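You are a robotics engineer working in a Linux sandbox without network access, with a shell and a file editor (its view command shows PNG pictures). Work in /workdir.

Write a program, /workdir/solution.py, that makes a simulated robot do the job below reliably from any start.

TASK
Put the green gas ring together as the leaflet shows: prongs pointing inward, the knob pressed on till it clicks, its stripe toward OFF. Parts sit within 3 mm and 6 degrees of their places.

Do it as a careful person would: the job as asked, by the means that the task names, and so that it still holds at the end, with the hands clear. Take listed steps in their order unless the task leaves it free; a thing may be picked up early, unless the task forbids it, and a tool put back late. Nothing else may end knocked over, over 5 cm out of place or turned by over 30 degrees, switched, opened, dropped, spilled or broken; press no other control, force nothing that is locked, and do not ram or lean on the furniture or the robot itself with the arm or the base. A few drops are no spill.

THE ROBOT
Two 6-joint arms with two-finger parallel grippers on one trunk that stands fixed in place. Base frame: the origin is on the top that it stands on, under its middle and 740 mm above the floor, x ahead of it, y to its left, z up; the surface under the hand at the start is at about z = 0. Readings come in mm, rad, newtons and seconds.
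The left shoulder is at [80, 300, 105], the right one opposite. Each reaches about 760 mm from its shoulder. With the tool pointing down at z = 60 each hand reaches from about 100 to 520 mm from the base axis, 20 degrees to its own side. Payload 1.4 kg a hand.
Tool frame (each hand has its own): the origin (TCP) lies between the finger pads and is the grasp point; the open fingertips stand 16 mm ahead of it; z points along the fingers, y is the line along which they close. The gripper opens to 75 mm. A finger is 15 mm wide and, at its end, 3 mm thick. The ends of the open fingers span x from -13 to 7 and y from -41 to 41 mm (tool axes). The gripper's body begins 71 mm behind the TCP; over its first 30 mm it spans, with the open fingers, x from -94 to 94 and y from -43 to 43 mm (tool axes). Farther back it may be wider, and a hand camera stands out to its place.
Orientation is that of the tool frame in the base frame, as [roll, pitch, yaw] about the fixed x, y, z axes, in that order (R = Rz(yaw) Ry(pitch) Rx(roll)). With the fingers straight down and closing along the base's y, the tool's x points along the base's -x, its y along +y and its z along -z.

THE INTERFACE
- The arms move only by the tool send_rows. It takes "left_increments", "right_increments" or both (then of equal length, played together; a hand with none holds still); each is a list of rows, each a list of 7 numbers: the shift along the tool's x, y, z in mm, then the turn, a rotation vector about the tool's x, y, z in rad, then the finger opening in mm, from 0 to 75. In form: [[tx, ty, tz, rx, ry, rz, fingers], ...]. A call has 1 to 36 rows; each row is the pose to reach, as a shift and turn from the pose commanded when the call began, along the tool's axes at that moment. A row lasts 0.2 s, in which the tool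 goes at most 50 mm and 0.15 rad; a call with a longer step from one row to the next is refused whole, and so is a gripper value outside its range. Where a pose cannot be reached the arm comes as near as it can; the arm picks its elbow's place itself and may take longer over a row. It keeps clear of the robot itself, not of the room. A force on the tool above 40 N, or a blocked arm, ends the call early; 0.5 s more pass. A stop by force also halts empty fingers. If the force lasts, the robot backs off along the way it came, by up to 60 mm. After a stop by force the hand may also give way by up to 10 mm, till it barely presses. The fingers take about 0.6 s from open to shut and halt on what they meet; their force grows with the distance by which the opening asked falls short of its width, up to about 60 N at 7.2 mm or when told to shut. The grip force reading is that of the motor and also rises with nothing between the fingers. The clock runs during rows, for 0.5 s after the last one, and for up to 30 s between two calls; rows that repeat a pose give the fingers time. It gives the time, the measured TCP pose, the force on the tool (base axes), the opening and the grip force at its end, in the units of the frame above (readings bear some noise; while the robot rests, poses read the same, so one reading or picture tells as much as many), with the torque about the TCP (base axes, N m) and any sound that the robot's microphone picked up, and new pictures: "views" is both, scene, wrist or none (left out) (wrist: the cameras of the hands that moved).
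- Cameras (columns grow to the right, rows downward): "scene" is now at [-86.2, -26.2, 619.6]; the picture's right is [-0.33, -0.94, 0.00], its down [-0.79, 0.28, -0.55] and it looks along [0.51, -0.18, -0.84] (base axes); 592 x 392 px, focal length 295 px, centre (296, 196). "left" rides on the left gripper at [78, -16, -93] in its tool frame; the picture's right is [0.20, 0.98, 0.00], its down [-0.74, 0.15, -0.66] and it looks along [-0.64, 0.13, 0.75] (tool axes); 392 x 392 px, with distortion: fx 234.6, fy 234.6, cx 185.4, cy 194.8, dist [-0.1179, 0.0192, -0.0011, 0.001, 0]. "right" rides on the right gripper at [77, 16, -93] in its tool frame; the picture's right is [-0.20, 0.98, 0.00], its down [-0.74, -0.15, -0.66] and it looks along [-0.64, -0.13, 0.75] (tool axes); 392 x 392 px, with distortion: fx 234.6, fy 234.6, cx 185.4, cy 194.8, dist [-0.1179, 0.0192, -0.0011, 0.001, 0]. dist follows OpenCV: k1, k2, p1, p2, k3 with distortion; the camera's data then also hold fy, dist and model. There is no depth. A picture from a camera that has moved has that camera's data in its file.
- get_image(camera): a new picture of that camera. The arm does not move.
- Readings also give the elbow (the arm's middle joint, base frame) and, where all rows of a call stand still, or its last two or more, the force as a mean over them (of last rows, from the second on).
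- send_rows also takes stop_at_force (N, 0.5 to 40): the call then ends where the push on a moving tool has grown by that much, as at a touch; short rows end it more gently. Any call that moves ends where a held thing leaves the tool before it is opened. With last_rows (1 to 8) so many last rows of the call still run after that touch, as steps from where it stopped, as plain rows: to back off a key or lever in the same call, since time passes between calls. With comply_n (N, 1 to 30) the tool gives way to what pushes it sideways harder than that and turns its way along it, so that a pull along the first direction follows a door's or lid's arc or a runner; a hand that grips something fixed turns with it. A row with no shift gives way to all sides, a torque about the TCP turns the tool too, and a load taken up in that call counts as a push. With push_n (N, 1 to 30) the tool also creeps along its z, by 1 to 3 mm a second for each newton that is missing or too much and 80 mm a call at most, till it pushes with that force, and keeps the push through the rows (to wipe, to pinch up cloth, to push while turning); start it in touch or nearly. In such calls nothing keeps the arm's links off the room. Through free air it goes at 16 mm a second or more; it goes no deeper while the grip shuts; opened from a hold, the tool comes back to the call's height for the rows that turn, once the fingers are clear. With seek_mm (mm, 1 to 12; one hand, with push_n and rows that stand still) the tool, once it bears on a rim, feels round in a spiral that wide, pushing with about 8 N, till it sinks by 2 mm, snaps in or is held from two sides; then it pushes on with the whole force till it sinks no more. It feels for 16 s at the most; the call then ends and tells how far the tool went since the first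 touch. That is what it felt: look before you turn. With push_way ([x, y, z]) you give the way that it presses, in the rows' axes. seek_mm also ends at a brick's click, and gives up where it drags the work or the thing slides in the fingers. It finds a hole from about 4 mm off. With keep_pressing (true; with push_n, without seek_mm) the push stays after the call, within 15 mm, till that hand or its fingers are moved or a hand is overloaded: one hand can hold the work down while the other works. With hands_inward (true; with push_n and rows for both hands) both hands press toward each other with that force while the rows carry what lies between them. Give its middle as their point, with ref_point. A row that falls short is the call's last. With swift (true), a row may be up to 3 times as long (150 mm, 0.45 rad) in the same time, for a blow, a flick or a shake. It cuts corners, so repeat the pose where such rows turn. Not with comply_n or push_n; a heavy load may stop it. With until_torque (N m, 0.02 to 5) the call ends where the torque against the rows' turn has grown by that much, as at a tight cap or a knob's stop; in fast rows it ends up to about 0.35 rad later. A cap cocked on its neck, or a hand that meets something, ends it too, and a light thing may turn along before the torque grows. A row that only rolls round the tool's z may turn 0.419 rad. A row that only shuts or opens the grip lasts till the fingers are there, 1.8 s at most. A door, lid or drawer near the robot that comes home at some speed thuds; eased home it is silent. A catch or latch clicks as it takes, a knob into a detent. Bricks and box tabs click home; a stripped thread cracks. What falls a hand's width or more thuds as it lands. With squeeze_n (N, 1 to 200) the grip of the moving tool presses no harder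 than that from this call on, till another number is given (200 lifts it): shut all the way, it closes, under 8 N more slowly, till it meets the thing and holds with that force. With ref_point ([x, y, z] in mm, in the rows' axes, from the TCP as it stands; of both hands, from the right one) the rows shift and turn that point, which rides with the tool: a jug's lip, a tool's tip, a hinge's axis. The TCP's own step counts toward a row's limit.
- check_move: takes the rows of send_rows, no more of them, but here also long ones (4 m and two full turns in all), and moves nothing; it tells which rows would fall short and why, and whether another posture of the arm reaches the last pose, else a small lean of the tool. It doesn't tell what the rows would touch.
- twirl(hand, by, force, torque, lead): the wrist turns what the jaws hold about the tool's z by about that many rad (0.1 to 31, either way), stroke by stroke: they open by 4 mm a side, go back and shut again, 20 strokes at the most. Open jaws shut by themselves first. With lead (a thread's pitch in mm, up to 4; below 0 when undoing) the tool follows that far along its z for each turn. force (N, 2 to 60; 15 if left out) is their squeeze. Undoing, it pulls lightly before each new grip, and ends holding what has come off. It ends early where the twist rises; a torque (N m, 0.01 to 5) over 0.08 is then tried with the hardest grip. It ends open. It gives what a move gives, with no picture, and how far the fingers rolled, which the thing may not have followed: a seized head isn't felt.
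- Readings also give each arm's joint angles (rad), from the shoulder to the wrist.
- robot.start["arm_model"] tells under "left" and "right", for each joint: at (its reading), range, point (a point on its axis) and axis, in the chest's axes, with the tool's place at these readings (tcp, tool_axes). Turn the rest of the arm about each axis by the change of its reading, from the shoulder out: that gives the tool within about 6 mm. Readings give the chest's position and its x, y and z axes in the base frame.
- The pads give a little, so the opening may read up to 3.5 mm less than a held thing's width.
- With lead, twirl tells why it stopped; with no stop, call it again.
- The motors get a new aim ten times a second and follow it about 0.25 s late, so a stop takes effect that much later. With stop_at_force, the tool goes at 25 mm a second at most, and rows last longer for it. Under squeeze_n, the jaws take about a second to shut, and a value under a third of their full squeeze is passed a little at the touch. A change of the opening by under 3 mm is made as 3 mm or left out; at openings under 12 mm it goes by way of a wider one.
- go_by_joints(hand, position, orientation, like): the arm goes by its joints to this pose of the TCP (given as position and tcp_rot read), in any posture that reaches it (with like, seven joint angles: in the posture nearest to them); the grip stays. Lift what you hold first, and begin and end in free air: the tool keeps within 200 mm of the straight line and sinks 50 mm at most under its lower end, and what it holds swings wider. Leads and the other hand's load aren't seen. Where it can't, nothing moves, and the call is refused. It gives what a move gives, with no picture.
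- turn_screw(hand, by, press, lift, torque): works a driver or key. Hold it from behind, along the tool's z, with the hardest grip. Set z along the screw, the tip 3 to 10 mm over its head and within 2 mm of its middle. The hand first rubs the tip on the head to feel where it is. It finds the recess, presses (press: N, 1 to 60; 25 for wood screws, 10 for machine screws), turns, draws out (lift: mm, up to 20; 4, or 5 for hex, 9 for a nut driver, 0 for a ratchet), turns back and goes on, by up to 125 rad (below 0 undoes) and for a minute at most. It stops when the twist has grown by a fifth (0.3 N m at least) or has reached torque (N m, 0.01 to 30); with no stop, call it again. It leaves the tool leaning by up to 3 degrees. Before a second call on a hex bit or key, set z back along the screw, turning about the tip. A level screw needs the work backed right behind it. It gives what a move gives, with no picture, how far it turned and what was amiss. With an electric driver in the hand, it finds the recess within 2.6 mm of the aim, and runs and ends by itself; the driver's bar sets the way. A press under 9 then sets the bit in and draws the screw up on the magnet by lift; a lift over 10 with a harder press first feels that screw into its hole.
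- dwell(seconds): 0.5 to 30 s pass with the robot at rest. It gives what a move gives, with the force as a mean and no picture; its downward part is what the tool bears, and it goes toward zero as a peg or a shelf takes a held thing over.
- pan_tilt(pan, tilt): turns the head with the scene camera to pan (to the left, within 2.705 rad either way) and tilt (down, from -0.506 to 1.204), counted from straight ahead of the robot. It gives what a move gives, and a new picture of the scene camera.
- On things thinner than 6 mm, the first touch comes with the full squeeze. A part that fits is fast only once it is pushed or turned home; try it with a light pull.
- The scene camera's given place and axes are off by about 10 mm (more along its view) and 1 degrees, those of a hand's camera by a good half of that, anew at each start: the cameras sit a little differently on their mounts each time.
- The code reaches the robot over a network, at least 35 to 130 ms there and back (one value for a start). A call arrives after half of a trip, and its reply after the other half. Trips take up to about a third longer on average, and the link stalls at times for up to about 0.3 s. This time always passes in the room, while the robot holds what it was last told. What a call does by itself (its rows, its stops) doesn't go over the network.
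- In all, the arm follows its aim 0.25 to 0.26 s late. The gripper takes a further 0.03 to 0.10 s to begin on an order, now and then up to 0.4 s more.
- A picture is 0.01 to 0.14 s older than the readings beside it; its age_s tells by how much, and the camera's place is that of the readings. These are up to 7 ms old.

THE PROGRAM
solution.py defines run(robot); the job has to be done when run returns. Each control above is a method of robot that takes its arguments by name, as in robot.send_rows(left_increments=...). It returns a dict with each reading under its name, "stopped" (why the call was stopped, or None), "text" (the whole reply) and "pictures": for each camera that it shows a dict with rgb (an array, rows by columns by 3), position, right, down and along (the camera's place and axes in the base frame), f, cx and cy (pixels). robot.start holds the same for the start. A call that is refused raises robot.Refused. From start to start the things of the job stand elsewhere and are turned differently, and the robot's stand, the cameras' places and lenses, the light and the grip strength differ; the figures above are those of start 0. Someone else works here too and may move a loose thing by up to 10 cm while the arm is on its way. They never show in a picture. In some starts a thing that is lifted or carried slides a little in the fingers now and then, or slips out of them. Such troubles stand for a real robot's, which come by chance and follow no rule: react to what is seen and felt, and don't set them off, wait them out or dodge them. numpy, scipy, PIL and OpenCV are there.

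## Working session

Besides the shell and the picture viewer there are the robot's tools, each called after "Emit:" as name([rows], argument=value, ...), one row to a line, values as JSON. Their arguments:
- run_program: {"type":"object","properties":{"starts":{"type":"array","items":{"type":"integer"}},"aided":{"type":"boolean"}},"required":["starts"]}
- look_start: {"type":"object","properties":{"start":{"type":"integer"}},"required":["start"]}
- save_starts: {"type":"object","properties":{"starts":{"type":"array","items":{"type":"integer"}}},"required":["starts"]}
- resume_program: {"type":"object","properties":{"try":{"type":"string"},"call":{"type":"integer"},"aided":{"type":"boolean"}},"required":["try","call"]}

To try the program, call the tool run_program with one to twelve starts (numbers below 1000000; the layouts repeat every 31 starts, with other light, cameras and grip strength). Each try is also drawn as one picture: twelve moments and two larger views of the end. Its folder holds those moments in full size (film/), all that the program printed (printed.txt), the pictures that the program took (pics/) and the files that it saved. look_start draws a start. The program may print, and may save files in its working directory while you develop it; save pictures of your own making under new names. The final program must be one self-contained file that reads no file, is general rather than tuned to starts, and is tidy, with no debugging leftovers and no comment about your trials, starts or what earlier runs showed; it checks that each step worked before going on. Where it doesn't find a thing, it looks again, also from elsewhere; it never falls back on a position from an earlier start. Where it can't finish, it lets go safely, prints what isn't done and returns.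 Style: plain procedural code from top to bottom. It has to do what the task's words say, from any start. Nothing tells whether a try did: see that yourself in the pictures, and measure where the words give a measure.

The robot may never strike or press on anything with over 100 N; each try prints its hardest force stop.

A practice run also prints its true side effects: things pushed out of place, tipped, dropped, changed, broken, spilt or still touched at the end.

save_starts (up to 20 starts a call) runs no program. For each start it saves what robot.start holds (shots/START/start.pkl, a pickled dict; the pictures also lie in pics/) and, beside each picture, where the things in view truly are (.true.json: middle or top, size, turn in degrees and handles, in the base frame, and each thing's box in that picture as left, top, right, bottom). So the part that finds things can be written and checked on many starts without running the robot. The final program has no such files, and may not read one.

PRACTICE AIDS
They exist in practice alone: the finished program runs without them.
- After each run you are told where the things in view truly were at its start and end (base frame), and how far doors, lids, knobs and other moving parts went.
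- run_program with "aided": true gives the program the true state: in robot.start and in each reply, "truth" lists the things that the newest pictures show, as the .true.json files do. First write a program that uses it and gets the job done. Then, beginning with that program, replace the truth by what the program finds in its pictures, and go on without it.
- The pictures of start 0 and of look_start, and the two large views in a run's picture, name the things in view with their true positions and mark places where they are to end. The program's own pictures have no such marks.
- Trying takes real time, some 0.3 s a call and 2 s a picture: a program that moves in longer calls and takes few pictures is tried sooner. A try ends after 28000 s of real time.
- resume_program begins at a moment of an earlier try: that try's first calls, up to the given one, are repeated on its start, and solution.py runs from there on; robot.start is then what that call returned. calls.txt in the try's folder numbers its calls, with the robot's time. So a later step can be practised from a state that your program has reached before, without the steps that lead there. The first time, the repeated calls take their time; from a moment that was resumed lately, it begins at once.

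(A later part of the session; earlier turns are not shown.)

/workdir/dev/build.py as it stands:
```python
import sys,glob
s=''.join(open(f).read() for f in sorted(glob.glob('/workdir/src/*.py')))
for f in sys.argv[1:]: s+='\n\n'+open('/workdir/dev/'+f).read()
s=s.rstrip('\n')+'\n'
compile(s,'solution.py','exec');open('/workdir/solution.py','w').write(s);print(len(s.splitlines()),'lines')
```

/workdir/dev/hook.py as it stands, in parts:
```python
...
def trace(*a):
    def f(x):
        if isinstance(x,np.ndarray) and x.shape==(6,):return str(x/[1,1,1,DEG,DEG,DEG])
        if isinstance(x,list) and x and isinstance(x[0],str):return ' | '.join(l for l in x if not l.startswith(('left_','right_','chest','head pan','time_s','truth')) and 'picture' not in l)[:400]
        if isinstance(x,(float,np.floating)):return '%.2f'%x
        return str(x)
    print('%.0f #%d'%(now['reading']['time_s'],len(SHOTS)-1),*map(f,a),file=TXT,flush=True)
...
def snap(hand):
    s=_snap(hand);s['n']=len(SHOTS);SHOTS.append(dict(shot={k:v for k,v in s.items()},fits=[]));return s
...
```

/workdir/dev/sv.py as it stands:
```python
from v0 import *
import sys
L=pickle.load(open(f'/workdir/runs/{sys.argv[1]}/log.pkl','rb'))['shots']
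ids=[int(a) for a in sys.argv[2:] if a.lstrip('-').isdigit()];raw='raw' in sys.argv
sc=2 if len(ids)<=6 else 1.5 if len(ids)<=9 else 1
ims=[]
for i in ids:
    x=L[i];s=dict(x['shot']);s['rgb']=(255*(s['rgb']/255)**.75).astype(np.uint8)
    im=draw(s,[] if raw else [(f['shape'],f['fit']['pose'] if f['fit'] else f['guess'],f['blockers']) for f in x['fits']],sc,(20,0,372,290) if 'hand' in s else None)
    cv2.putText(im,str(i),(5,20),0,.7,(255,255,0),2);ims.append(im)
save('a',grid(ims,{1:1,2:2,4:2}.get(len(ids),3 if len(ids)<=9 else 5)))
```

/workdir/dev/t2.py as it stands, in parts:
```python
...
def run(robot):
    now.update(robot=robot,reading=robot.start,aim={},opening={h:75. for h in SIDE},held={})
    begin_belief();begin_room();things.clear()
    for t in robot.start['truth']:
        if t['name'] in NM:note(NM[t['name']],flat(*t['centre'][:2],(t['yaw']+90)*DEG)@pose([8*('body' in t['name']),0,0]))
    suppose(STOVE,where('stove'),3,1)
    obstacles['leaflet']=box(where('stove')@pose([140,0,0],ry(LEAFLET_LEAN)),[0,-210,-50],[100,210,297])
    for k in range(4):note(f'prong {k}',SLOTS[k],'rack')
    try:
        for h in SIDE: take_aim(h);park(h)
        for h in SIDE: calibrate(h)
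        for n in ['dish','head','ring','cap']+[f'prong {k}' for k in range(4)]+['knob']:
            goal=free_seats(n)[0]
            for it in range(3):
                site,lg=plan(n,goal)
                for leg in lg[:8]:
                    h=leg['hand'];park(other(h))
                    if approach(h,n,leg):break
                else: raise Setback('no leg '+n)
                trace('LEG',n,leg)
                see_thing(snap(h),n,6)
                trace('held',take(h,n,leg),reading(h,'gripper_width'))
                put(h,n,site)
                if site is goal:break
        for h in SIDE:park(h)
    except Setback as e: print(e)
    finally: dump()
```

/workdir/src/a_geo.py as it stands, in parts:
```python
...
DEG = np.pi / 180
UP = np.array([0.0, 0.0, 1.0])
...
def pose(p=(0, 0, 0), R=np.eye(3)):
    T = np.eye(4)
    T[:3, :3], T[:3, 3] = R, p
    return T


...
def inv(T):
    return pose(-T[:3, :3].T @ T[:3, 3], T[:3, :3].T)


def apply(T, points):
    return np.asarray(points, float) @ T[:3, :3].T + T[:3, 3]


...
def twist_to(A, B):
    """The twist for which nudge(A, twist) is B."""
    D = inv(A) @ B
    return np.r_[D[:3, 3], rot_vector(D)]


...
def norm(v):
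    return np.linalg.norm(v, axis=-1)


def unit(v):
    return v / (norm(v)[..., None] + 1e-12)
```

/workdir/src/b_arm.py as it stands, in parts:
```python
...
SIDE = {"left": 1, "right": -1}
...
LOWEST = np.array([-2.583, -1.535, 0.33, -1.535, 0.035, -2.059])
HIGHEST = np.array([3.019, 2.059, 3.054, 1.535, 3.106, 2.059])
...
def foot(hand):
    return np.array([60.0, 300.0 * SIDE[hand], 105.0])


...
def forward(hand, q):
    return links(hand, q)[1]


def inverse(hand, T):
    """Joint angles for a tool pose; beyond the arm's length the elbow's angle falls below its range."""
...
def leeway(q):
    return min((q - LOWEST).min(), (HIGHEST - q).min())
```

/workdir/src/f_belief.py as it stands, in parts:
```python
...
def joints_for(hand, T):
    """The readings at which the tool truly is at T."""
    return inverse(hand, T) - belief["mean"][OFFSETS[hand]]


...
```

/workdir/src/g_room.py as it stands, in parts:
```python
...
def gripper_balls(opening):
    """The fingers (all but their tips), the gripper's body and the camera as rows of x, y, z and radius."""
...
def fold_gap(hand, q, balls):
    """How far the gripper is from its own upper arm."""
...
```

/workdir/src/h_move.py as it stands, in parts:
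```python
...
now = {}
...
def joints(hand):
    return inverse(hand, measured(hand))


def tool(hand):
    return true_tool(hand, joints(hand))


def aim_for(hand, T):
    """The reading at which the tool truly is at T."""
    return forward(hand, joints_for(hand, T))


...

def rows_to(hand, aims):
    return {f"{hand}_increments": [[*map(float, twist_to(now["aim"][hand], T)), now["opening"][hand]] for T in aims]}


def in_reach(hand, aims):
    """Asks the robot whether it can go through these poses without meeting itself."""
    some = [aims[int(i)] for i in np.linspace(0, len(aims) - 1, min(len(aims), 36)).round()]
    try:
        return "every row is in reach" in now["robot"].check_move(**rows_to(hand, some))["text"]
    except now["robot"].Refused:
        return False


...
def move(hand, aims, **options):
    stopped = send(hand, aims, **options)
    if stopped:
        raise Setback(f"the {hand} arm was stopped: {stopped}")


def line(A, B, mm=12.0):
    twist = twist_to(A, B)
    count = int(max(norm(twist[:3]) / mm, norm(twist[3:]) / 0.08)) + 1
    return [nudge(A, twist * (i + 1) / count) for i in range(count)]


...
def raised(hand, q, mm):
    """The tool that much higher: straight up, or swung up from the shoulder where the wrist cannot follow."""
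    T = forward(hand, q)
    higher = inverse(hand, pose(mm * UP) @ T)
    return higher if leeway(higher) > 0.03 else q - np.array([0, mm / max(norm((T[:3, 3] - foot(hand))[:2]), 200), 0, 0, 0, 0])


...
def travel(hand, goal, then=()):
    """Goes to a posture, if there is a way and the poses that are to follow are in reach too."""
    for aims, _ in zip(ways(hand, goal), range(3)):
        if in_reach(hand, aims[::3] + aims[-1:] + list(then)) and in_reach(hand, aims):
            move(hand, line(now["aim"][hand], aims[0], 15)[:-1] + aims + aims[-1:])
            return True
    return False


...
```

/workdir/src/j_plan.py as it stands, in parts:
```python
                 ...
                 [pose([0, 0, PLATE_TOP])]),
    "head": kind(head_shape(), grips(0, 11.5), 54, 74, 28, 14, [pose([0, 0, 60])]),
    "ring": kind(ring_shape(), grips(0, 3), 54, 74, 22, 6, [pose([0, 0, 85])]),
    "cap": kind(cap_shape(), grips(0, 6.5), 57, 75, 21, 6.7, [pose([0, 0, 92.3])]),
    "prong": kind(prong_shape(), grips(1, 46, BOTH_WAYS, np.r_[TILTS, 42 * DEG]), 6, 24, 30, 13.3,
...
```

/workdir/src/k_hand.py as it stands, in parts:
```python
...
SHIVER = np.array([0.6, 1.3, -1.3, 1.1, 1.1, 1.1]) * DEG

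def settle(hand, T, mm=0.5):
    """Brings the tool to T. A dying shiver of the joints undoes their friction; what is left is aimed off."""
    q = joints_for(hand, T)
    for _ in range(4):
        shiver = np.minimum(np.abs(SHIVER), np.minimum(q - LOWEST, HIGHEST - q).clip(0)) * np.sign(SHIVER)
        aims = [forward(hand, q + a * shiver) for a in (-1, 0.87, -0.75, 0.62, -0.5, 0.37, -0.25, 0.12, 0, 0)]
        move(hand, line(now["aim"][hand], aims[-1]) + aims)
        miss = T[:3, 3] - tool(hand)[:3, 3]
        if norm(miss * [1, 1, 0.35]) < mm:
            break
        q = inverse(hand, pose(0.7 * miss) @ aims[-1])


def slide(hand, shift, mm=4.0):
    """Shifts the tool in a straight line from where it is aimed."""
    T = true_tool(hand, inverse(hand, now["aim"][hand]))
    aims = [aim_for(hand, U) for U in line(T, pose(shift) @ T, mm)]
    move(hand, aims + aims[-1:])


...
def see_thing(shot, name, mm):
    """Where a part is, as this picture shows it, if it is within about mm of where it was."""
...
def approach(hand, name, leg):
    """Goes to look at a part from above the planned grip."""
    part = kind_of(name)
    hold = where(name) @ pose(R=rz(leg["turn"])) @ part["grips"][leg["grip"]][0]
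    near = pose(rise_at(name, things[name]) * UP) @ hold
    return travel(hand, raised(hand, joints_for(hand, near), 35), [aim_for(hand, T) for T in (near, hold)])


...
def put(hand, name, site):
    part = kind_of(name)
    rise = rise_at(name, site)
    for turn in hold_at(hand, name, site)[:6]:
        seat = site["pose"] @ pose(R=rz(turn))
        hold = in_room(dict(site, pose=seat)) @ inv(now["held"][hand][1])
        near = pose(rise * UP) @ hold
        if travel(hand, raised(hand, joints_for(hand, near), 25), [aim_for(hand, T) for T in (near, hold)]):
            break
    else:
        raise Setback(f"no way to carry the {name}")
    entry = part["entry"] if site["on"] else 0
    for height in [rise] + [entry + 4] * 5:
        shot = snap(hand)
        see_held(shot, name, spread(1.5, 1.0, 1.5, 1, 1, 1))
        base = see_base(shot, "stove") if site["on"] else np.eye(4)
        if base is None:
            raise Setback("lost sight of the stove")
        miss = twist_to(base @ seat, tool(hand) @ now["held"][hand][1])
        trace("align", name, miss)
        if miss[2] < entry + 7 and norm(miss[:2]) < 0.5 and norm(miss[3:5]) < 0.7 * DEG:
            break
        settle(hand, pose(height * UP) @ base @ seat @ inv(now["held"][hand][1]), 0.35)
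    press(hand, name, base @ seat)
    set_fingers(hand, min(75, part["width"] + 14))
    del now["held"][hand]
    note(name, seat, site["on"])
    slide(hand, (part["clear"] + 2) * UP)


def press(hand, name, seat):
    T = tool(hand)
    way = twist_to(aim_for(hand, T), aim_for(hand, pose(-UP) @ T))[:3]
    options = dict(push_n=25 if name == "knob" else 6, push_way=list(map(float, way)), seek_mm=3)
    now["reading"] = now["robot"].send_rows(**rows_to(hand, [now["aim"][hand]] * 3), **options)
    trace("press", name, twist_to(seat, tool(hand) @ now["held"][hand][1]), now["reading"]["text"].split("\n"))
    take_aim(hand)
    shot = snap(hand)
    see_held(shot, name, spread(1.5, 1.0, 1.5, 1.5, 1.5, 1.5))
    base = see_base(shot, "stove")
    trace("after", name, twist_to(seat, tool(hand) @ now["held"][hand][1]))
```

```bash
cd /workdir/dev && export OMP_NUM_THREADS=1 OPENBLAS_NUM_THREADS=1 && python3 sv.py 011_start13 9 13 17 24 25 28; tail -14 ../runs/011_start13/calls.txt; ls ../runs/011_start13
```

```text
204 234.7 s check_move
205 240.1 s send_rows
206 240.1 s get_image
207 242.0 s send_rows
208 245.4 s send_rows
209 245.5 s get_image
210 246.6 s send_rows
211 247.3 s go_by_joints
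212 248.3 s send_rows
213 249.1 s go_by_joints
214 250.1 s send_rows
215 250.8 s go_by_joints
216 250.9 s get_image
217 252.8 s send_rows
calls.txt
film
film.png
log.pkl
pics
printed.txt
solution.py
trace.txt
```

View /workdir/v/a.png

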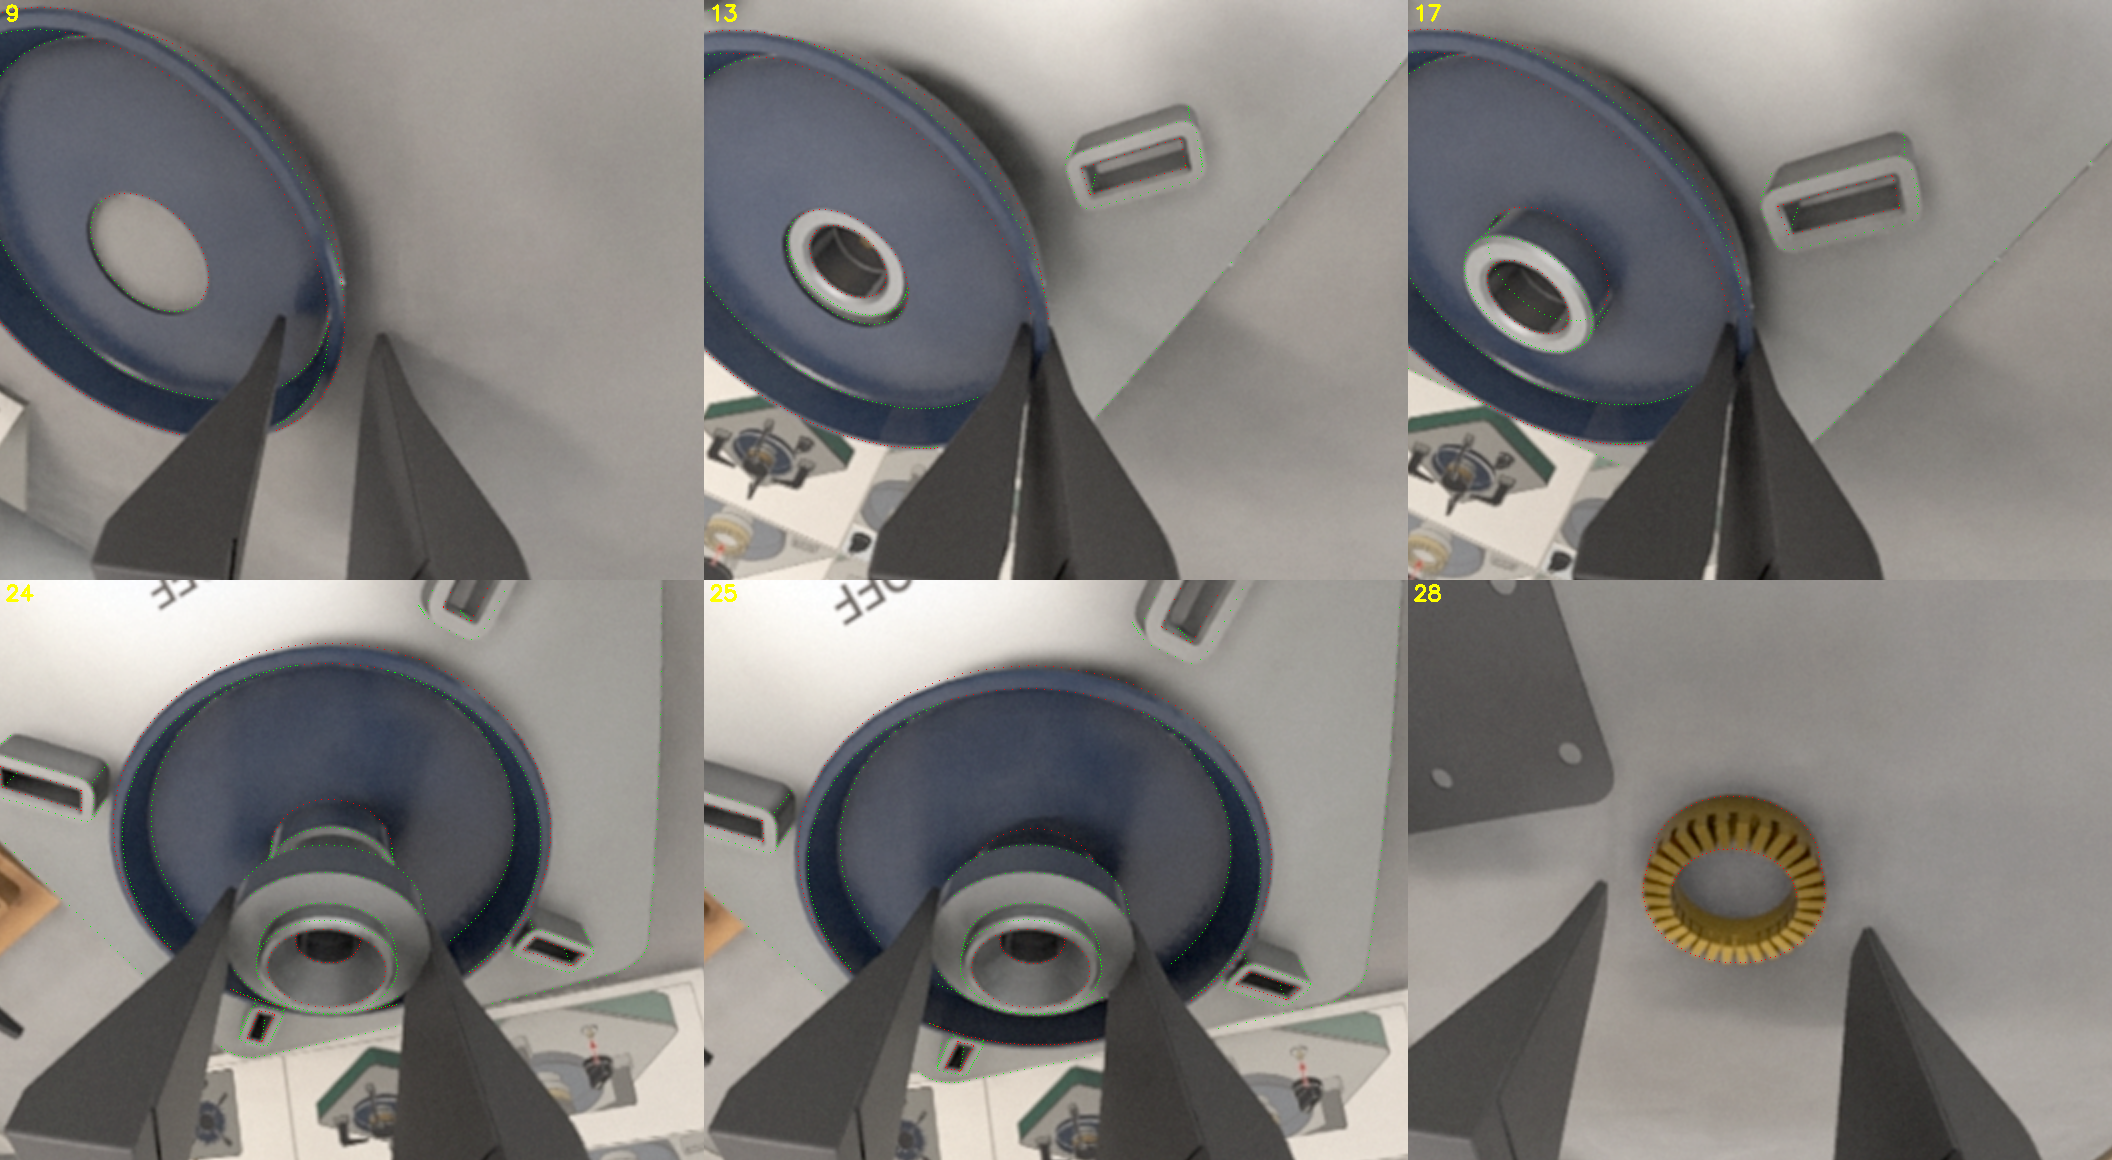

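```bash
cd /workdir && python3 - <<'E'
s=open('src/k_hand.py').read()
a=s.index('def settle');b=s.index('def slide')
s=s[:a]+'''def settle(hand, T, mm=0.5, point=(0, 0, 0)):
    """Brings a point of the tool to its place at T. A dying shiver undoes the joints' friction; the rest is aimed off."""
    goal = q = joints_for(hand, T)
    for _ in range(4):
        shiver = np.minimum(np.abs(SHIVER), np.minimum(q - LOWEST, HIGHEST - q).clip(0)) * np.sign(SHIVER)
        aims = [forward(hand, q + a * shiver) for a in (-1, 0.87, -0.75, 0.62, -0.5, 0.37, -0.25, 0.12, 0, 0)]
        move(hand, line(now["aim"][hand], aims[-1]) + aims)
        miss = apply(T, point) - apply(tool(hand), point)
        trace("     settle", miss, (goal - joints(hand)) / DEG * [1, 1, 1, DEG, DEG, DEG], leeway(q))
        if norm(miss * [1, 1, 0.35]) < mm:
            break
        q = q + 0.7 * (goal - joints(hand))


'''+s[b:]
s=s.replace('''inv(now["held"][hand][1]), 0.35)''','''inv(now["held"][hand][1]), 0.35,
               now["held"][hand][1][:3, 3])''')
s=s.replace('''    trace("after", name, twist_to(seat, tool(hand) @ now["held"][hand][1]))''','''    trace("after", name, twist_to(base @ seat, tool(hand) @ now["held"][hand][1]))''')
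s=s.replace('''    press(hand, name, base @ seat)''','''    press(hand, name, base, seat)''').replace("def press(hand, name, seat):","def press(hand, name, base, seat):").replace('trace("press", name, twist_to(seat,','trace("press", name, twist_to(base @ seat,')
s=s.replace('''    return travel(hand, raised(hand, joints_for(hand, near), 35), [aim_for(hand, T) for T in (near, hold)])''','''    inward = pose(8 * unit((foot(hand) - hold[:3, 3]) * [1, 1, 0]) - 3 * UP) @ hold
    return travel(hand, raised(hand, joints_for(hand, near), 35), [aim_for(hand, T) for T in (near, hold, inward)])''')
open('src/k_hand.py','w').write(s)
s=open('src/j_plan.py').read()
s=s.replace("[pose([0, 0, 60])]","[pose([0, 0, 61.5])]").replace("[pose([0, 0, 85])]","[pose([0, 0, 86.5])]").replace("[pose([0, 0, 92.3])]","[pose([0, 0, 93.8])]").replace("54, 74, 28, 14,","54, 74, 28, 12.5,")
open('src/j_plan.py','w').write(s)
E
cat >> dev/hook.py <<'E'
_take_aim=take_aim
def take_aim(hand):
    r=now['reading']
    if r.get('stopped') or 'out of reach' in r['text']:trace('STOP',r.get('stopped'),r['text'].split('\n'))
    _take_aim(hand)
_in_reach=in_reach
def in_reach(hand,aims):
    ok=_in_reach(hand,aims)
    if not ok:trace('  no reach',hand,aims[-1][:3,3],inverse(hand,aims[-1]).round(2).tolist(),fold_gap(hand,inverse(hand,aims[-1]),gripper_balls(75)))
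    return ok
E
python3 - <<'E'
s=open('/workdir/dev/t2.py').read()
s=s.replace("""                    if approach(h,n,leg):break
""","""                    if approach(h,n,leg):
                        see_thing(snap(h),n,6)
                        if approach(h,n,leg):break
""").replace("""                see_thing(snap(h),n,6)
                trace('held'""","""                trace('held'""").replace("lg[:8]","lg[:30]")
open('/workdir/dev/t2.py','w').write(s)
E
python3 dev/build.py hook.py t2.py
```

```text
1177 lines
```

Emit:
run_program(starts=[13], aided=true)

```text
start 13: the program ran to its end; ended at 436 s after 379 calls; force stops 0; side effects: gr finger0 is still touched; picture: runs/012_start13/film.png
truly, at the start (base frame, mm): gas ring body middle [337.0, 111.0, 37.0], turned -84.0 degrees; enamel drip dish middle [382.0, 331.0, 10.0], turned -106.0 degrees; burner head middle [242.0, 337.0, 16.0], turned 88.0 degrees; brass flame ring middle [125.0, 427.0, 7.0], turned 58.0 degrees; burner cap middle [121.0, -52.0, 8.0], turned 27.0 degrees; iron pot prong middle [351.0, -60.0, 44.0], turned -163.0 degrees; iron pot prong middle [362.0, -98.0, 44.0], turned -163.0 degrees; iron pot prong middle [374.0, -137.0, 44.0], turned -163.0 degrees; iron pot prong middle [385.0, -175.0, 44.0], turned -163.0 degrees; gas ring knob middle [227.0, -225.0, 14.0], turned -107.0 degrees; wooden plunger middle [370.0, -385.0, 29.0], turned -90.0 degrees; drain plate middle [275.0, -385.0, 6.0], turned -90.0 degrees; support rack middle [349.0, -123.0, 12.0], turned -73.0 degrees; rubber buffer middle [197.0, -355.0, 8.0], turned 90.0 degrees; leaflet middle [616.0, 85.0, 133.0], turned -90.0 degrees; press bar middle [380.0, -585.0, 7.0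], turned -90.0 degrees
truly, at the end (base frame, mm): gas ring body middle [337.0, 111.0, 37.0], turned -84.0 degrees; enamel drip dish middle [345.0, 111.0, 66.0], turned -108.0 degrees; burner head middle [345.0, 111.0, 77.0], turned 97.0 degrees; brass flame ring middle [345.0, 111.0, 93.0], turned -73.0 degrees; burner cap middle [345.0, 111.0, 102.0], turned 48.0 degrees; iron pot prong middle [351.0, -60.0, 85.0], turned -163.0 degrees; iron pot prong middle [362.0, -98.0, 44.0], turned -163.0 degrees; iron pot prong middle [374.0, -137.0, 44.0], turned -163.0 degrees; iron pot prong middle [385.0, -175.0, 44.0], turned -163.0 degrees; gas ring knob middle [227.0, -225.0, 14.0], turned -107.0 degrees; support rack middle [349.0, -123.0, 12.0], turned -73.0 degrees; tofu press base middle [255.0, -585.0, 67.0], turned -90.0 degrees; rubber buffer middle [197.0, -420.0, 8.0], turned 90.0 degrees; drain plate middle [275.0, -385.0, 6.0], turned -90.0 degrees; press bar middle [380.0, -585.0, 7.0], turned -90.0 degrees; rubber buffer middle [197.0, -355.0, 8.0], turned 90.0 degrees
no way to carry the prong 0
```

```bash
cd /workdir/runs/012_start13 && tail -n +11 trace.txt | grep -v ' fit ' | sed 's/left joints allow[^|]*|//; s/right joints allow[^|]*|//' | cut -c1-200
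```

```text
32 #6   no reach right [293.89  96.21 136.32] [1.17, 0.47, 1.26, 1.08, 1.69, -1.31] 216.82
32 #6   no reach right [293.89  96.21 136.32] [1.17, 0.47, 1.26, 1.08, 1.69, -1.31] 216.82
32 #6   no reach right [293.89  96.21 136.32] [1.17, 0.47, 1.26, 1.08, 1.69, -1.31] 216.82
32 #6   no reach right [304.95  92.1  148.34] [1.11, 0.5, 1.15, 1.26, 1.58, -1.8] 199.11
32 #6   no reach right [304.95  92.1  148.34] [1.11, 0.5, 1.15, 1.26, 1.58, -1.8] 199.11
32 #6   no reach right [304.95  92.1  148.34] [1.11, 0.5, 1.15, 1.26, 1.58, -1.8] 199.11
32 #6   no reach right [304.58  78.16 159.61] [1.09, 0.42, 1.23, 1.17, 1.56, -1.48] 208.31
32 #6   no reach right [304.58  78.16 159.61] [1.09, 0.42, 1.23, 1.17, 1.56, -1.48] 208.31
32 #6   no reach right [304.58  78.16 159.61] [1.09, 0.42, 1.23, 1.17, 1.56, -1.48] 208.31
32 #6   no reach right [330.7   79.59 140.04] [0.89, 0.61, 0.97, 1.33, 1.15, -1.38] 191.51
32 #6   no reach right [330.7   79.59 140.04] [0.89, 0.61, 0.97, 1.33, 1.15, -1.38] 191.51
32 #6   no reach right [330.7   79.59 140.04] [0.89, 0.61, 0.97, 1.33, 1.15, -1.38] 191.51
32 #6   no reach right [316.22  86.28 146.12] [0.94, 0.66, 0.86, 1.28, 1.43, -0.04] 127.57
32 #6   no reach right [316.22  86.28 146.12] [0.94, 0.66, 0.86, 1.28, 1.43, -0.04] 127.57
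32 #6   no reach right [316.22  86.28 146.12] [0.94, 0.66, 0.86, 1.28, 1.43, -0.04] 127.57
32 #6   no reach right [294.92  96.1  150.96] [1.06, 0.65, 0.85, 1.31, 1.72, 0.3] 131.05
32 #6   no reach right [294.92  96.1  150.96] [1.06, 0.65, 0.85, 1.31, 1.72, 0.3] 131.05
32 #6   no reach right [294.92  96.1  150.96] [1.06, 0.65, 0.85, 1.31, 1.72, 0.3] 131.05
32 #6   no reach right [277.84  88.02 194.28] [1.28, 0.5, 1.04, 1.39, 1.92, -1.58] 184.97
32 #6   no reach right [277.84  88.02 194.28] [1.28, 0.5, 1.04, 1.39, 1.92, -1.58] 184.97
32 #6   no reach right [277.84  88.02 194.28] [1.28, 0.5, 1.04, 1.39, 1.92, -1.58] 184.97
32 #6   no reach right [275.03  97.98 148.89] [1.15, 0.49, 1.13, 1.13, 1.94, 0.72] 192.91
32 #6   no reach right [275.03  97.98 148.89] [1.15, 0.49, 1.13, 1.13, 1.94, 0.72] 192.91
32 #6   no reach right [275.03  97.98 148.89] [1.15, 0.49, 1.13, 1.13, 1.94, 0.72] 192.91
32 #6   no reach right [288.04  87.32 176.21] [0.99, 0.59, 0.85, 1.39, 1.62, 0.83] 153.45
32 #6   no reach right [288.04  87.32 176.21] [0.99, 0.59, 0.85, 1.39, 1.62, 0.83] 153.45
32 #6   no reach right [288.04  87.32 176.21] [0.99, 0.59, 0.85, 1.39, 1.62, 0.83] 153.45
32 #6   no reach right [306.62  56.58 166.32] [0.92, 0.44, 1.13, 1.17, 1.37, -0.32] 156.31
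32 #6   no reach right [306.62  56.58 166.32] [0.92, 0.44, 1.13, 1.17, 1.37, -0.32] 156.31
32 #6   no reach right [306.62  56.58 166.32] [0.92, 0.44, 1.13, 1.17, 1.37, -0.32] 156.31
32 #6   no reach right [350.75  54.7  165.  ] [0.81, 0.58, 0.92, 1.47, 1.12, -1.84] 176.85
32 #6   no reach right [350.75  54.7  165.  ] [0.81, 0.58, 0.92, 1.47, 1.12, -1.84] 176.85
32 #6   no reach right [350.75  54.7  165.  ] [0.81, 0.58, 0.92, 1.47, 1.12, -1.84] 176.85
32 #6   no reach right [306.65  35.29 188.84] [0.95, 0.36, 1.16, 1.24, 1.4, -0.81] 176.50
32 #6   no reach right [306.65  35.29 188.84] [0.95, 0.36, 1.16, 1.24, 1.4, -0.81] 176.50
32 #6   no reach right [306.65  35.29 188.84] [0.95, 0.36, 1.16, 1.24, 1.4, -0.81] 176.50
32 #6   no reach right [269.16  73.62 173.84] [1.12, 0.45, 1.09, 1.21, 1.76, 0.1] 139.80
32 #6   no reach right [269.16  73.62 173.84] [1.12, 0.45, 1.09, 1.21, 1.76, 0.1] 139.80
32 #6   no reach right [269.16  73.62 173.84] [1.12, 0.45, 1.09, 1.21, 1.76, 0.1] 139.80
32 #6   no reach right [245.07  82.68 214.78] [1.42, 0.46, 1.1, 1.42, 2.14, -1.4] 181.65
32 #6   no reach right [245.07  82.68 214.78] [1.42, 0.46, 1.1, 1.42, 2.14, -1.4] 181.65
32 #6   no reach right [245.07  82.68 214.78] [1.42, 0.46, 1.1, 1.42, 2.14, -1.4] 181.65
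32 #6   no reach right [249.95  98.71 181.96] [1.17, 0.53, 0.92, 1.39, 1.9, 1.03] 179.89
32 #6   no reach right [249.95  98.71 181.96] [1.17, 0.53, 0.92, 1.39, 1.9, 1.03] 179.89
32 #6   no reach right [249.95  98.71 181.96] [1.17, 0.53, 0.92, 1.39, 1.9, 1.03] 179.89
32 #6   no reach right [290.91  37.28 168.6 ] [0.91, 0.21, 1.47, 0.94, 1.38, -0.15] 171.20
32 #6   no reach right [290.91  37.28 168.6 ] [0.91, 0.21, 1.47, 0.94, 1.38, -0.15] 171.20
32 #6   no reach right [290.91  37.28 168.6 ] [0.91, 0.21, 1.47, 0.94, 1.38, -0.15] 171.20
32 #6   no reach right [224.8   84.69 158.36] [1.33, 0.32, 1.38, 1.03, 2.15, 0.68] 194.21
32 #6   no reach right [224.8   84.69 158.36] [1.33, 0.32, 1.38, 1.03, 2.15, 0.68] 194.21
32 #6   no reach right [224.8   84.69 158.36] [1.33, 0.32, 1.38, 1.03, 2.15, 0.68] 194.21
32 #6   no reach right [306.23  25.89 201.09] [0.88, 0.43, 0.99, 1.38, 1.34, -0.54] 132.90
32 #6   no reach right [306.23  25.89 201.09] [0.88, 0.43, 0.99, 1.38, 1.34, -0.54] 132.90
32 #6   no reach right [306.23  25.89 201.09] [0.88, 0.43, 0.99, 1.38, 1.34, -0.54] 132.90
32 #6   no reach right [328.69   0.86 190.77] [0.76, 0.29, 1.26, 1.24, 1.15, -1.05] 200.33
32 #6   no reach right [328.69   0.86 190.77] [0.76, 0.29, 1.26, 1.24, 1.15, -1.05] 200.33
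32 #6   no reach right [328.69   0.86 190.77] [0.76, 0.29, 1.26, 1.24, 1.15, -1.05] 200.33
32 #6   no reach right [269.48   1.26 187.52] [0.85, 0.01, 1.64, 0.9, 1.32, -0.0] 153.16
32 #6   no reach right [269.48   1.26 187.52] [0.85, 0.01, 1.64, 0.9, 1.32, -0.0] 153.16
32 #6   no reach right [269.48   1.26 187.52] [0.85, 0.01, 1.64, 0.9, 1.32, -0.0] 153.16
32 #6   no reach right [280.08  33.87 216.24] [0.98, 0.45, 0.88, 1.46, 1.49, -0.19] 97.50
32 #6   no reach right [280.08  33.87 216.24] [0.98, 0.45, 0.88, 1.46, 1.49, -0.19] 97.50
32 #6   no reach right [280.08  33.87 216.24] [0.98, 0.45, 0.88, 1.46, 1.49, -0.19] 97.50
32 #6   no reach right [211.91  50.12 227.31] [1.21, 0.31, 1.06, 1.4, 1.82, 0.55] 129.06
32 #6   no reach right [211.91  50.12 227.31] [1.21, 0.31, 1.06, 1.4, 1.82, 0.55] 129.06
32 #6   no reach right [211.91  50.12 227.31] [1.21, 0.31, 1.06, 1.4, 1.82, 0.55] 129.06
50 #7 LEG dish {'cost': np.float64(1.5752348612534173), 'hand': 'left', 'grip': 1, 'turn': np.float64(0.6283185307179586)}
55 #7      settle [ 0.57  0.13 -0.29] [ 0.01  0.18 -0.15  0.01 -0.02 -0.01] 0.67
62 #10 held True 3.20
66 #11 align dish [-5.1   2.14 47.36 -0.91  1.27 -1.13]
70 #11      settle [ 4.12 -3.3   5.32] [ 0.02 -0.07 -0.7  -0.3  -0.51  0.18] 0.57
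72 #11      settle [1.17 0.23 1.07] [-0.14 -0.22  0.09 -0.22 -0.05  0.14] 0.57
75 #11      settle [-0.44 -0.19  1.11] [-0.11 -0.2   0.06 -0.05 -0.29 -0.3 ] 0.58
78 #11      settle [-0.7  -0.31 -0.97] [ 0.05  0.01  0.22 -0.13 -0.07  0.03] 0.58
78 #12 align dish [ 0.07  0.04 27.7   0.15  0.02  0.02]
81 #12      settle [ 1.25 -1.34  3.23] [-0.06 -0.37 -0.08 -0.24 -0.37 -0.02] 0.60
84 #12      settle [ 1.5  -1.81  2.72] [ 0.01 -0.09 -0.29 -0.12 -0.36  0.06] 0.60
86 #12      settle [1.1  0.03 0.68] [-0.09  0.02 -0.12 -0.03 -0.04  0.13] 0.60
89 #12      settle [ 0.59 -1.23  1.21] [ 0.03  0.12 -0.29  0.07 -0.25 -0.01] 0.60
89 #13 align dish [-1.14  0.48 19.67  0.26  0.1   0.02]
92 #13      settle [ 2.06 -1.65  2.63] [-0.03 -0.08 -0.26 -0.21 -0.32  0.16] 0.60
95 #13      settle [ 0.63 -1.36  3.24] [-0.   -0.21 -0.33  0.09 -0.33 -0.21] 0.60
98 #13      settle [ 0.43 -0.22  1.57] [-0.1  -0.23  0.   -0.09 -0.19 -0.09] 0.60
101 #13      settle [ 1.04 -0.79  0.84] [ 0.1   0.07 -0.22 -0.04  0.04  0.1 ] 0.60
101 #14 align dish [-0.92  0.4  19.68  0.01  0.2  -0.03]
104 #14      settle [ 1.55 -0.97  3.35] [-0.01 -0.26 -0.32  0.02 -0.15  0.12] 0.60
106 #14      settle [ 1.66 -1.9   2.12] [ 0.02  0.05 -0.31 -0.18 -0.35 -0.04] 0.60
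109 #14      settle [ 1.52 -0.6   1.48] [-0.2  -0.01 -0.13 -0.25 -0.36 -0.25] 0.60
112 #14      settle [ 0.38 -0.35  0.57] [ 0.1  -0.14  0.03 -0.12  0.1   0.11] 0.61
112 #15 align dish [-0.56 -0.3  19.83 -0.17  0.23 -0.08]
115 #15      settle [ 1.4  -1.76  3.04] [-0.   -0.09 -0.37 -0.06 -0.37 -0.14] 0.60
118 #15      settle [ 1.49 -1.16  2.83] [-0.08 -0.21 -0.2  -0.12 -0.31  0.06] 0.60
121 #15      settle [ 1.35 -0.66  1.26] [-0.06 -0.17  0.04 -0.31 -0.16  0.12] 0.60
124 #15      settle [1.65 0.   0.03] [-0.05  0.13 -0.11 -0.17  0.06  0.18] 0.61
124 #16 align dish [-1.25  0.39 20.51  0.03  0.15 -0.13]
127 #16      settle [ 1.2  -1.89  3.2 ] [-0.03 -0.1  -0.37  0.01 -0.46 -0.03] 0.60
129 #16      settle [ 1.92 -0.82  2.69] [-0.18 -0.2  -0.15 -0.24 -0.36 -0.04] 0.60
132 #16      settle [ 1.73 -0.88  1.78] [ 0.07 -0.02 -0.3  -0.12  0.04 -0.06] 0.60
135 #16      settle [-0.09  0.73 -0.05] [-0.14 -0.18  0.21 -0.07 -0.03  0.13] 0.60
154 #16 press dish [ 0.91  0.22  0.87 -0.02 -1.38 -0.52]  the left tool went since the first touch: [0.1, 0.2, -0.3]
155 #17 after dish [ 1.26 -1.66  1.08 -0.12 -0.46 -0.48]
165 #18 LEG head {'cost': np.float64(1.2784090703340865), 'hand': 'left', 'grip': 1, 'turn': np.float64(2.303834612632515)}
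170 #18      settle [0.17 0.32 0.3 ] [-0.08  0.01 -0.08  0.03  0.02  0.04] 0.53
177 #21 held True 52.50
181 #22 align head [ 0.18 -0.27 52.76  0.41 -0.19 -0.67]
184 #22      settle [ 1.76 -0.94  3.53] [-0.01 -0.09 -0.7   0.29  0.04 -0.02] 0.37
187 #22      settle [0.11 0.28 0.89] [ 0.   -0.13 -0.03  0.06  0.09 -0.01] 0.36
190 #22      settle [-0.65  1.04 -0.7 ] [-0.16 -0.16  0.37 -0.13 -0.08  0.16] 0.36
193 #22      settle [-0.14 -1.11  1.4 ] [ 0.16  0.13 -0.49  0.37 -0.    0.03] 0.36
193 #23 align head [ 0.08 -0.33 25.99  0.05 -0.06 -0.19]
196 #23      settle [ 1.86 -0.83  2.15] [-0.05 -0.   -0.51  0.1   0.04  0.13] 0.41
199 #23      settle [-0.02  0.46  0.81] [-0.05 -0.06 -0.1   0.17 -0.02 -0.16] 0.41
202 #23      settle [ 0.38 -0.4   0.48] [ 0.02 -0.12  0.04 -0.14 -0.04 -0.14] 0.41
204 #23      settle [-1.26  0.43  0.6 ] [ 0.06 -0.41  0.4  -0.1  -0.01 -0.05] 0.41
204 #24 align head [-1.17 -0.17 15.99 -0.15 -0.28  0.34]
208 #24      settle [ 1.05 -1.15  3.66] [ 0.08 -0.33 -0.43  0.16  0.06  0.14] 0.41
210 #24      settle [0.58 0.17 0.92] [-0.03 -0.13 -0.05 -0.02  0.08 -0.03] 0.41
213 #24      settle [0.56 0.48 0.44] [-0.13  0.03 -0.14  0.09 -0.    0.04] 0.41
216 #24      settle [-0.5   0.17 -0.15] [-0.04  0.01  0.03  0.08 -0.11  0.01] 0.41
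216 #25 align head [-0.38  0.29 16.96  0.01  0.04 -0.19]
234 #25 press head [-0.42 -0.53  1.06  0.38  1.09  0.12]  the left tool went since the first touch: [-0.2, 0.1, 0.1]
235 #26 after head [-0.16 -0.32  2.24  0.38  1.49 -0.11]
241 #26   no reach left [128.23 424.07  16.19] [-0.95, -0.5, 2.62, 0.99, 1.41, -1.5] 28.82
241 #26   no reach left [128.23 424.07  16.19] [-0.95, -0.5, 2.62, 0.99, 1.41, -1.5] 28.82
241 #26   no reach left [128.23 424.07  16.19] [-0.95, -0.5, 2.62, 0.99, 1.41, -1.5] 28.82
242 #26   no reach left [128.18 423.8   16.15] [-0.95, -0.49, 2.61, 0.95, 1.41, -1.29] 23.14
242 #26   no reach left [128.18 423.8   16.15] [-0.95, -0.49, 2.61, 0.95, 1.41, -1.29] 23.14
242 #26   no reach left [128.18 423.8   16.15] [-0.95, -0.49, 2.61, 0.95, 1.41, -1.29] 23.14
244 #26   no reach left [129.54 425.89  17.13] [-1.23, -0.51, 2.62, 0.99, 1.69, 1.57] 31.26
244 #26   no reach left [129.54 425.89  17.13] [-1.23, -0.51, 2.62, 0.99, 1.69, 1.57] 31.26
244 #26   no reach left [129.54 425.89  17.13] [-1.23, -0.51, 2.62, 0.99, 1.69, 1.57] 31.26
245 #26   no reach left [129.49 425.17  16.96] [-1.22, -0.49, 2.61, 0.93, 1.68, 1.16] 23.42
245 #26   no reach left [129.49 425.17  16.96] [-1.22, -0.49, 2.61, 0.93, 1.68, 1.16] 23.42
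245 #26   no reach left [129.49 425.17  16.96] [-1.22, -0.49, 2.61, 0.93, 1.68, 1.16] 23.42
247 #26   no reach left [128.29 424.37  16.26] [-0.95, -0.51, 2.62, 1.02, 1.41, -1.71] 27.87
247 #26   no reach left [128.29 424.37  16.26] [-0.95, -0.51, 2.62, 1.02, 1.41, -1.71] 27.87
247 #26   no reach left [128.29 424.37  16.26] [-0.95, -0.51, 2.62, 1.02, 1.41, -1.71] 27.87
248 #26   no reach left [127.47 426.81  15.9 ] [-1.37, -0.4, 2.58, 0.92, 1.55, 1.01] 26.33
248 #26   no reach left [127.47 426.81  15.9 ] [-1.37, -0.4, 2.58, 0.92, 1.55, 1.01] 26.33
248 #26   no reach left [127.47 426.81  15.9 ] [-1.37, -0.4, 2.58, 0.92, 1.55, 1.01] 26.33
250 #26   no reach left [129.41 424.79  16.86] [-1.21, -0.48, 2.6, 0.9, 1.66, 0.96] 24.87
250 #26   no reach left [129.41 424.79  16.86] [-1.21, -0.48, 2.6, 0.9, 1.66, 0.96] 24.87
250 #26   no reach left [129.41 424.79  16.86] [-1.21, -0.48, 2.6, 0.9, 1.66, 0.96] 24.87
257 #27   no reach left [117.13 428.49  16.26] [-1.04, -0.49, 2.61, 0.94, 1.42, -1.17] 21.59
257 #27   no reach left [117.13 428.49  16.26] [-1.04, -0.49, 2.61, 0.94, 1.42, -1.17] 21.59
257 #27   no reach left [117.13 428.49  16.26] [-1.04, -0.49, 2.61, 0.94, 1.42, -1.17] 21.59
258 #27   no reach left [118.22 431.01  17.3 ] [-1.32, -0.51, 2.62, 1.02, 1.69, 1.69] 28.55
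258 #27   no reach left [118.22 431.01  17.3 ] [-1.32, -0.51, 2.62, 1.02, 1.69, 1.69] 28.55
258 #27   no reach left [118.22 431.01  17.3 ] [-1.32, -0.51, 2.62, 1.02, 1.69, 1.69] 28.55
260 #27   no reach left [116.58 431.22  15.6 ] [-1.4, -0.35, 2.56, 0.9, 1.55, 0.77] 21.30
260 #27   no reach left [116.58 431.22  15.6 ] [-1.4, -0.35, 2.56, 0.9, 1.55, 0.77] 21.30
260 #27   no reach left [116.58 431.22  15.6 ] [-1.4, -0.35, 2.56, 0.9, 1.55, 0.77] 21.30
262 #27   no reach left [115.04 431.01  17.18] [-1.22, -0.48, 2.6, 1.05, 1.28, -1.78] 29.30
262 #27   no reach left [115.04 431.01  17.18] [-1.22, -0.48, 2.6, 1.05, 1.28, -1.78] 29.30
262 #27   no reach left [115.04 431.01  17.18] [-1.22, -0.48, 2.6, 1.05, 1.28, -1.78] 29.30
267 #28 LEG ring {'cost': np.float64(1.7619563855180478), 'hand': 'left', 'grip': 6, 'turn': np.float64(3.5604716740684323)}
272 #28      settle [0.08 0.23 0.48] [-0.11 -0.05 -0.11  0.08 -0.05  0.01] 0.48
279 #31 held True 53.10
285 #32 align ring [-2.61  0.82 45.07 -0.44  0.92  0.79]
288 #32      settle [ 1.04 -0.03  2.26] [ 0.06 -0.27 -0.09 -0.06  0.34 -0.02] 0.25
291 #32      settle [ 0.79 -0.2   2.02] [-0.02 -0.4   0.07 -0.21  0.11 -0.17] 0.25
294 #32      settle [0.05 0.14 0.31] [ 0.02  0.14 -0.22  0.21  0.07  0.2 ] 0.26
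294 #33 align ring [-1.26 -0.02 21.08  0.43 -0.18 -0.29]
297 #33      settle [ 1.91 -0.66  2.95] [ 0.02 -0.19 -0.34 -0.06  0.34  0.14] 0.31
300 #33      settle [0.33 0.63 1.5 ] [-0.02 -0.1  -0.17  0.23  0.18  0.01] 0.31
303 #33      settle [-0.1  -0.83  0.17] [ 0.08 -0.05  0.01 -0.07 -0.06 -0.18] 0.30
305 #33      settle [0.26 0.09 0.19] [-0.07  0.05 -0.12  0.05 -0.05  0.14] 0.30
305 #34 align ring [ 0.12  0.   10.47 -0.   -0.03 -0.21]
324 #34 press ring [ 0.74 -0.43 -1.43  0.24 -3.05 -0.62]  the left tool went since the first touch: [-0.1, -0.2, -0.2]
325 #35 after ring [ 0.77  0.28  1.23 -0.82 -1.8  -0.94]
336 #36 LEG cap {'cost': np.float64(1.1062548281723277), 'hand': 'left', 'grip': 1, 'turn': np.float64(2.722713633111154)}
340 #36      settle [ 0.08 -1.14 -0.15] [-0.04  0.24 -0.3   0.05 -0.13  0.  ] 0.61
343 #36      settle [ 0.48  0.36 -0.51] [-0.03  0.09  0.    0.04  0.13  0.07] 0.61
346 #37      settle [ 0.55 -1.59  2.21] [-0.09 -0.35 -0.05 -0.25 -0.06  0.15] 0.61
349 #37      settle [ 0.15  0.6  -0.47] [-0.01  0.04  0.05  0.06  0.01 -0.18] 0.61
357 #40 held True 56.00
362 #41 align cap [-1.1  -0.9  38.66 -0.24 -0.85  0.28]
365 #41      settle [ 0.63 -0.32  4.39] [ 0.02 -0.38 -0.51  0.3   0.1   0.16] 0.29
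368 #41      settle [ 0.95 -0.43  1.09] [-0.05 -0.23  0.03 -0.24 -0.09 -0.26] 0.29
371 #41      settle [-0.43  0.52 -0.82] [-0.02 -0.05  0.25 -0.1   0.01 -0.  ] 0.29
374 #41      settle [ 0.65 -1.22  0.94] [ 0.09  0.22 -0.51  0.21 -0.03 -0.04] 0.29
374 #42 align cap [ 1.78 -1.07 20.17  0.04 -0.02  0.27]
377 #42      settle [ 0.91 -1.75  2.18] [ 0.2   0.   -0.5   0.1   0.11  0.07] 0.33
380 #42      settle [0.99 0.21 0.59] [-0.15 -0.16  0.06 -0.2  -0.06 -0.06] 0.33
382 #42      settle [-0.44  0.81  2.24] [-0.01 -0.23 -0.21  0.4   0.06 -0.17] 0.34
385 #42      settle [-0.17  0.35  0.72] [-0.07 -0.17  0.06  0.02 -0.06  0.  ] 0.33
385 #43 align cap [-0.27  0.03 10.49 -0.16 -0.2  -0.02]
404 #43 press cap [-0.46 -0.49 -0.38 -0.19  1.12  0.16]  the left tool went since the first touch: [-0.3, 0.1, 0.2]
404 #44 after cap [-0.25  0.19 -0.03 -0.11  1.04  0.11]
415 #45 LEG prong 0 {'cost': np.float64(2.7339169736117577), 'hand': 'left', 'grip': 9, 'turn': 0.0}
420 #45      settle [-0.34  0.05  0.43] [ 0.07 -0.27  0.38 -0.25  0.1  -0.01] 0.09
423 #46      settle [ 0.11 -0.75  1.47] [ 0.05 -0.09 -0.16  0.    0.05 -0.16] 0.10
426 #46      settle [ 0.    0.16 -0.27] [ 0.05  0.01  0.07 -0.06  0.14  0.23] 0.10
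435 #49 held True 5.40
435 #49   no reach left [401.94 173.8  120.35] [0.23, 0.38, 1.39, 1.33, 1.54, 1.14] 184.66
435 #49   no reach left [401.94 173.8  120.35] [0.23, 0.38, 1.39, 1.33, 1.54, 1.14] 184.66
435 #49   no reach left [401.94 173.8  120.35] [0.23, 0.38, 1.39, 1.33, 1.54, 1.14] 184.66
```

```bash
cd /workdir && python3 - <<'E'
s=open('src/h_move.py').read()
s=s.replace('''def rows_to(hand, aims):
    return {f"{hand}_increments": [[*map(float, twist_to(now["aim"][hand], T)), now["opening"][hand]] for T in aims]}
''','''def rows_to(hand, aims):
    rows, last = [], np.zeros(3)
    for T in aims:
        twist = twist_to(now["aim"][hand], T)
        last = min(twist[3:], twist[3:] - 2 * np.pi * unit(twist[3:]), key=lambda turn: norm(turn - last))
        rows.append([*map(float, twist[:3]), *map(float, last), now["opening"][hand]])
    return {f"{hand}_increments": rows}
''')
s=s.replace('''        return "every row is in reach" in now["robot"].check_move(**rows_to(hand, some))["text"]
    except now["robot"].Refused:
''','''        now["why"] = now["robot"].check_move(**rows_to(hand, some))["text"]
        return "every row is in reach" in now["why"]
    except now["robot"].Refused as e:
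        now["why"] = str(e)
''')
s=s.replace('''        if in_reach(hand, aims[::3] + aims[-1:] + list(then)) and in_reach(hand, aims):''','''        if in_reach(hand, aims) and (not then or in_reach(hand, aims[::3] + aims[-1:] + list(then))):''')
open('src/h_move.py','w').write(s)
s=open('src/k_hand.py').read()
a=s.index('def settle');b=s.index('def slide')
s=s[:a]+'''def settle(hand, T, mm=0.8, point=(0, 0, 0)):
    """Brings a point of the tool to its place at T. A dying shiver undoes the joints' friction; their sag is aimed off."""
    goal = joints_for(hand, T)
    for _ in range(4):
        q = np.clip(goal + now["sag"][hand], LOWEST, HIGHEST)
        shiver = SHIVER * np.minimum(1, np.minimum(q - LOWEST, HIGHEST - q) / np.abs(SHIVER))
        aims = [forward(hand, q + a * (-1) ** i * shiver) for i, a in enumerate(np.r_[np.linspace(0.9, 0.1, 14), 0, 0])]
        move(hand, line(now["aim"][hand], aims[-1]) + aims)
        now["sag"][hand] = np.clip(now["sag"][hand] + 0.6 * (goal - joints(hand)), -1.2 * DEG, 1.2 * DEG)
        miss = apply(T, point) - apply(tool(hand), point)
        trace("     settle", miss, now["sag"][hand] / DEG * [1, 1, 1, DEG, DEG, DEG], leeway(q))
        if norm(miss * [1, 1, 0.4]) < mm:
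            break


'''+s[b:]
s=s.replace('''norm(miss[:2]) < 0.5 and norm(miss[3:5]) < 0.7 * DEG''','''norm(miss[:2]) < 0.7 and norm(miss[3:5]) < 0.8 * DEG''').replace('''[1]), 0.35,''','''[1]), 0.6 if height < rise else 3,''')
open('src/k_hand.py','w').write(s)
s=open('dev/hook.py').read()
s=s.replace("aims[-1][:3,3],inverse(hand,aims[-1]).round(2).tolist(),fold_gap(hand,inverse(hand,aims[-1]),gripper_balls(75))","inverse(hand,aims[-1]).round(2).tolist(),len(aims),now['why'][:200]")
open('dev/hook.py','w').write(s)
s=open('dev/t2.py').read()
s=s.replace("held={})","held={},sag={h:np.zeros(6) for h in SIDE})")
open('dev/t2.py','w').write(s)
E
python3 dev/build.py hook.py t2.py; cat > dev/tr.sh <<'E'
#!/bin/bash
# usage: tr.sh run [grep pattern to keep]
grep -v -e ' fit ' -e settle -e 'no reach' /workdir/runs/$1/trace.txt | sed 's/[a-z]* joints allow[^|]*|//; s/np.float64//g; s/the [a-z]* tool went since the first touch//' | cut -c1-190
E
chmod +x dev/tr.sh
```

```text
1185 lines
```

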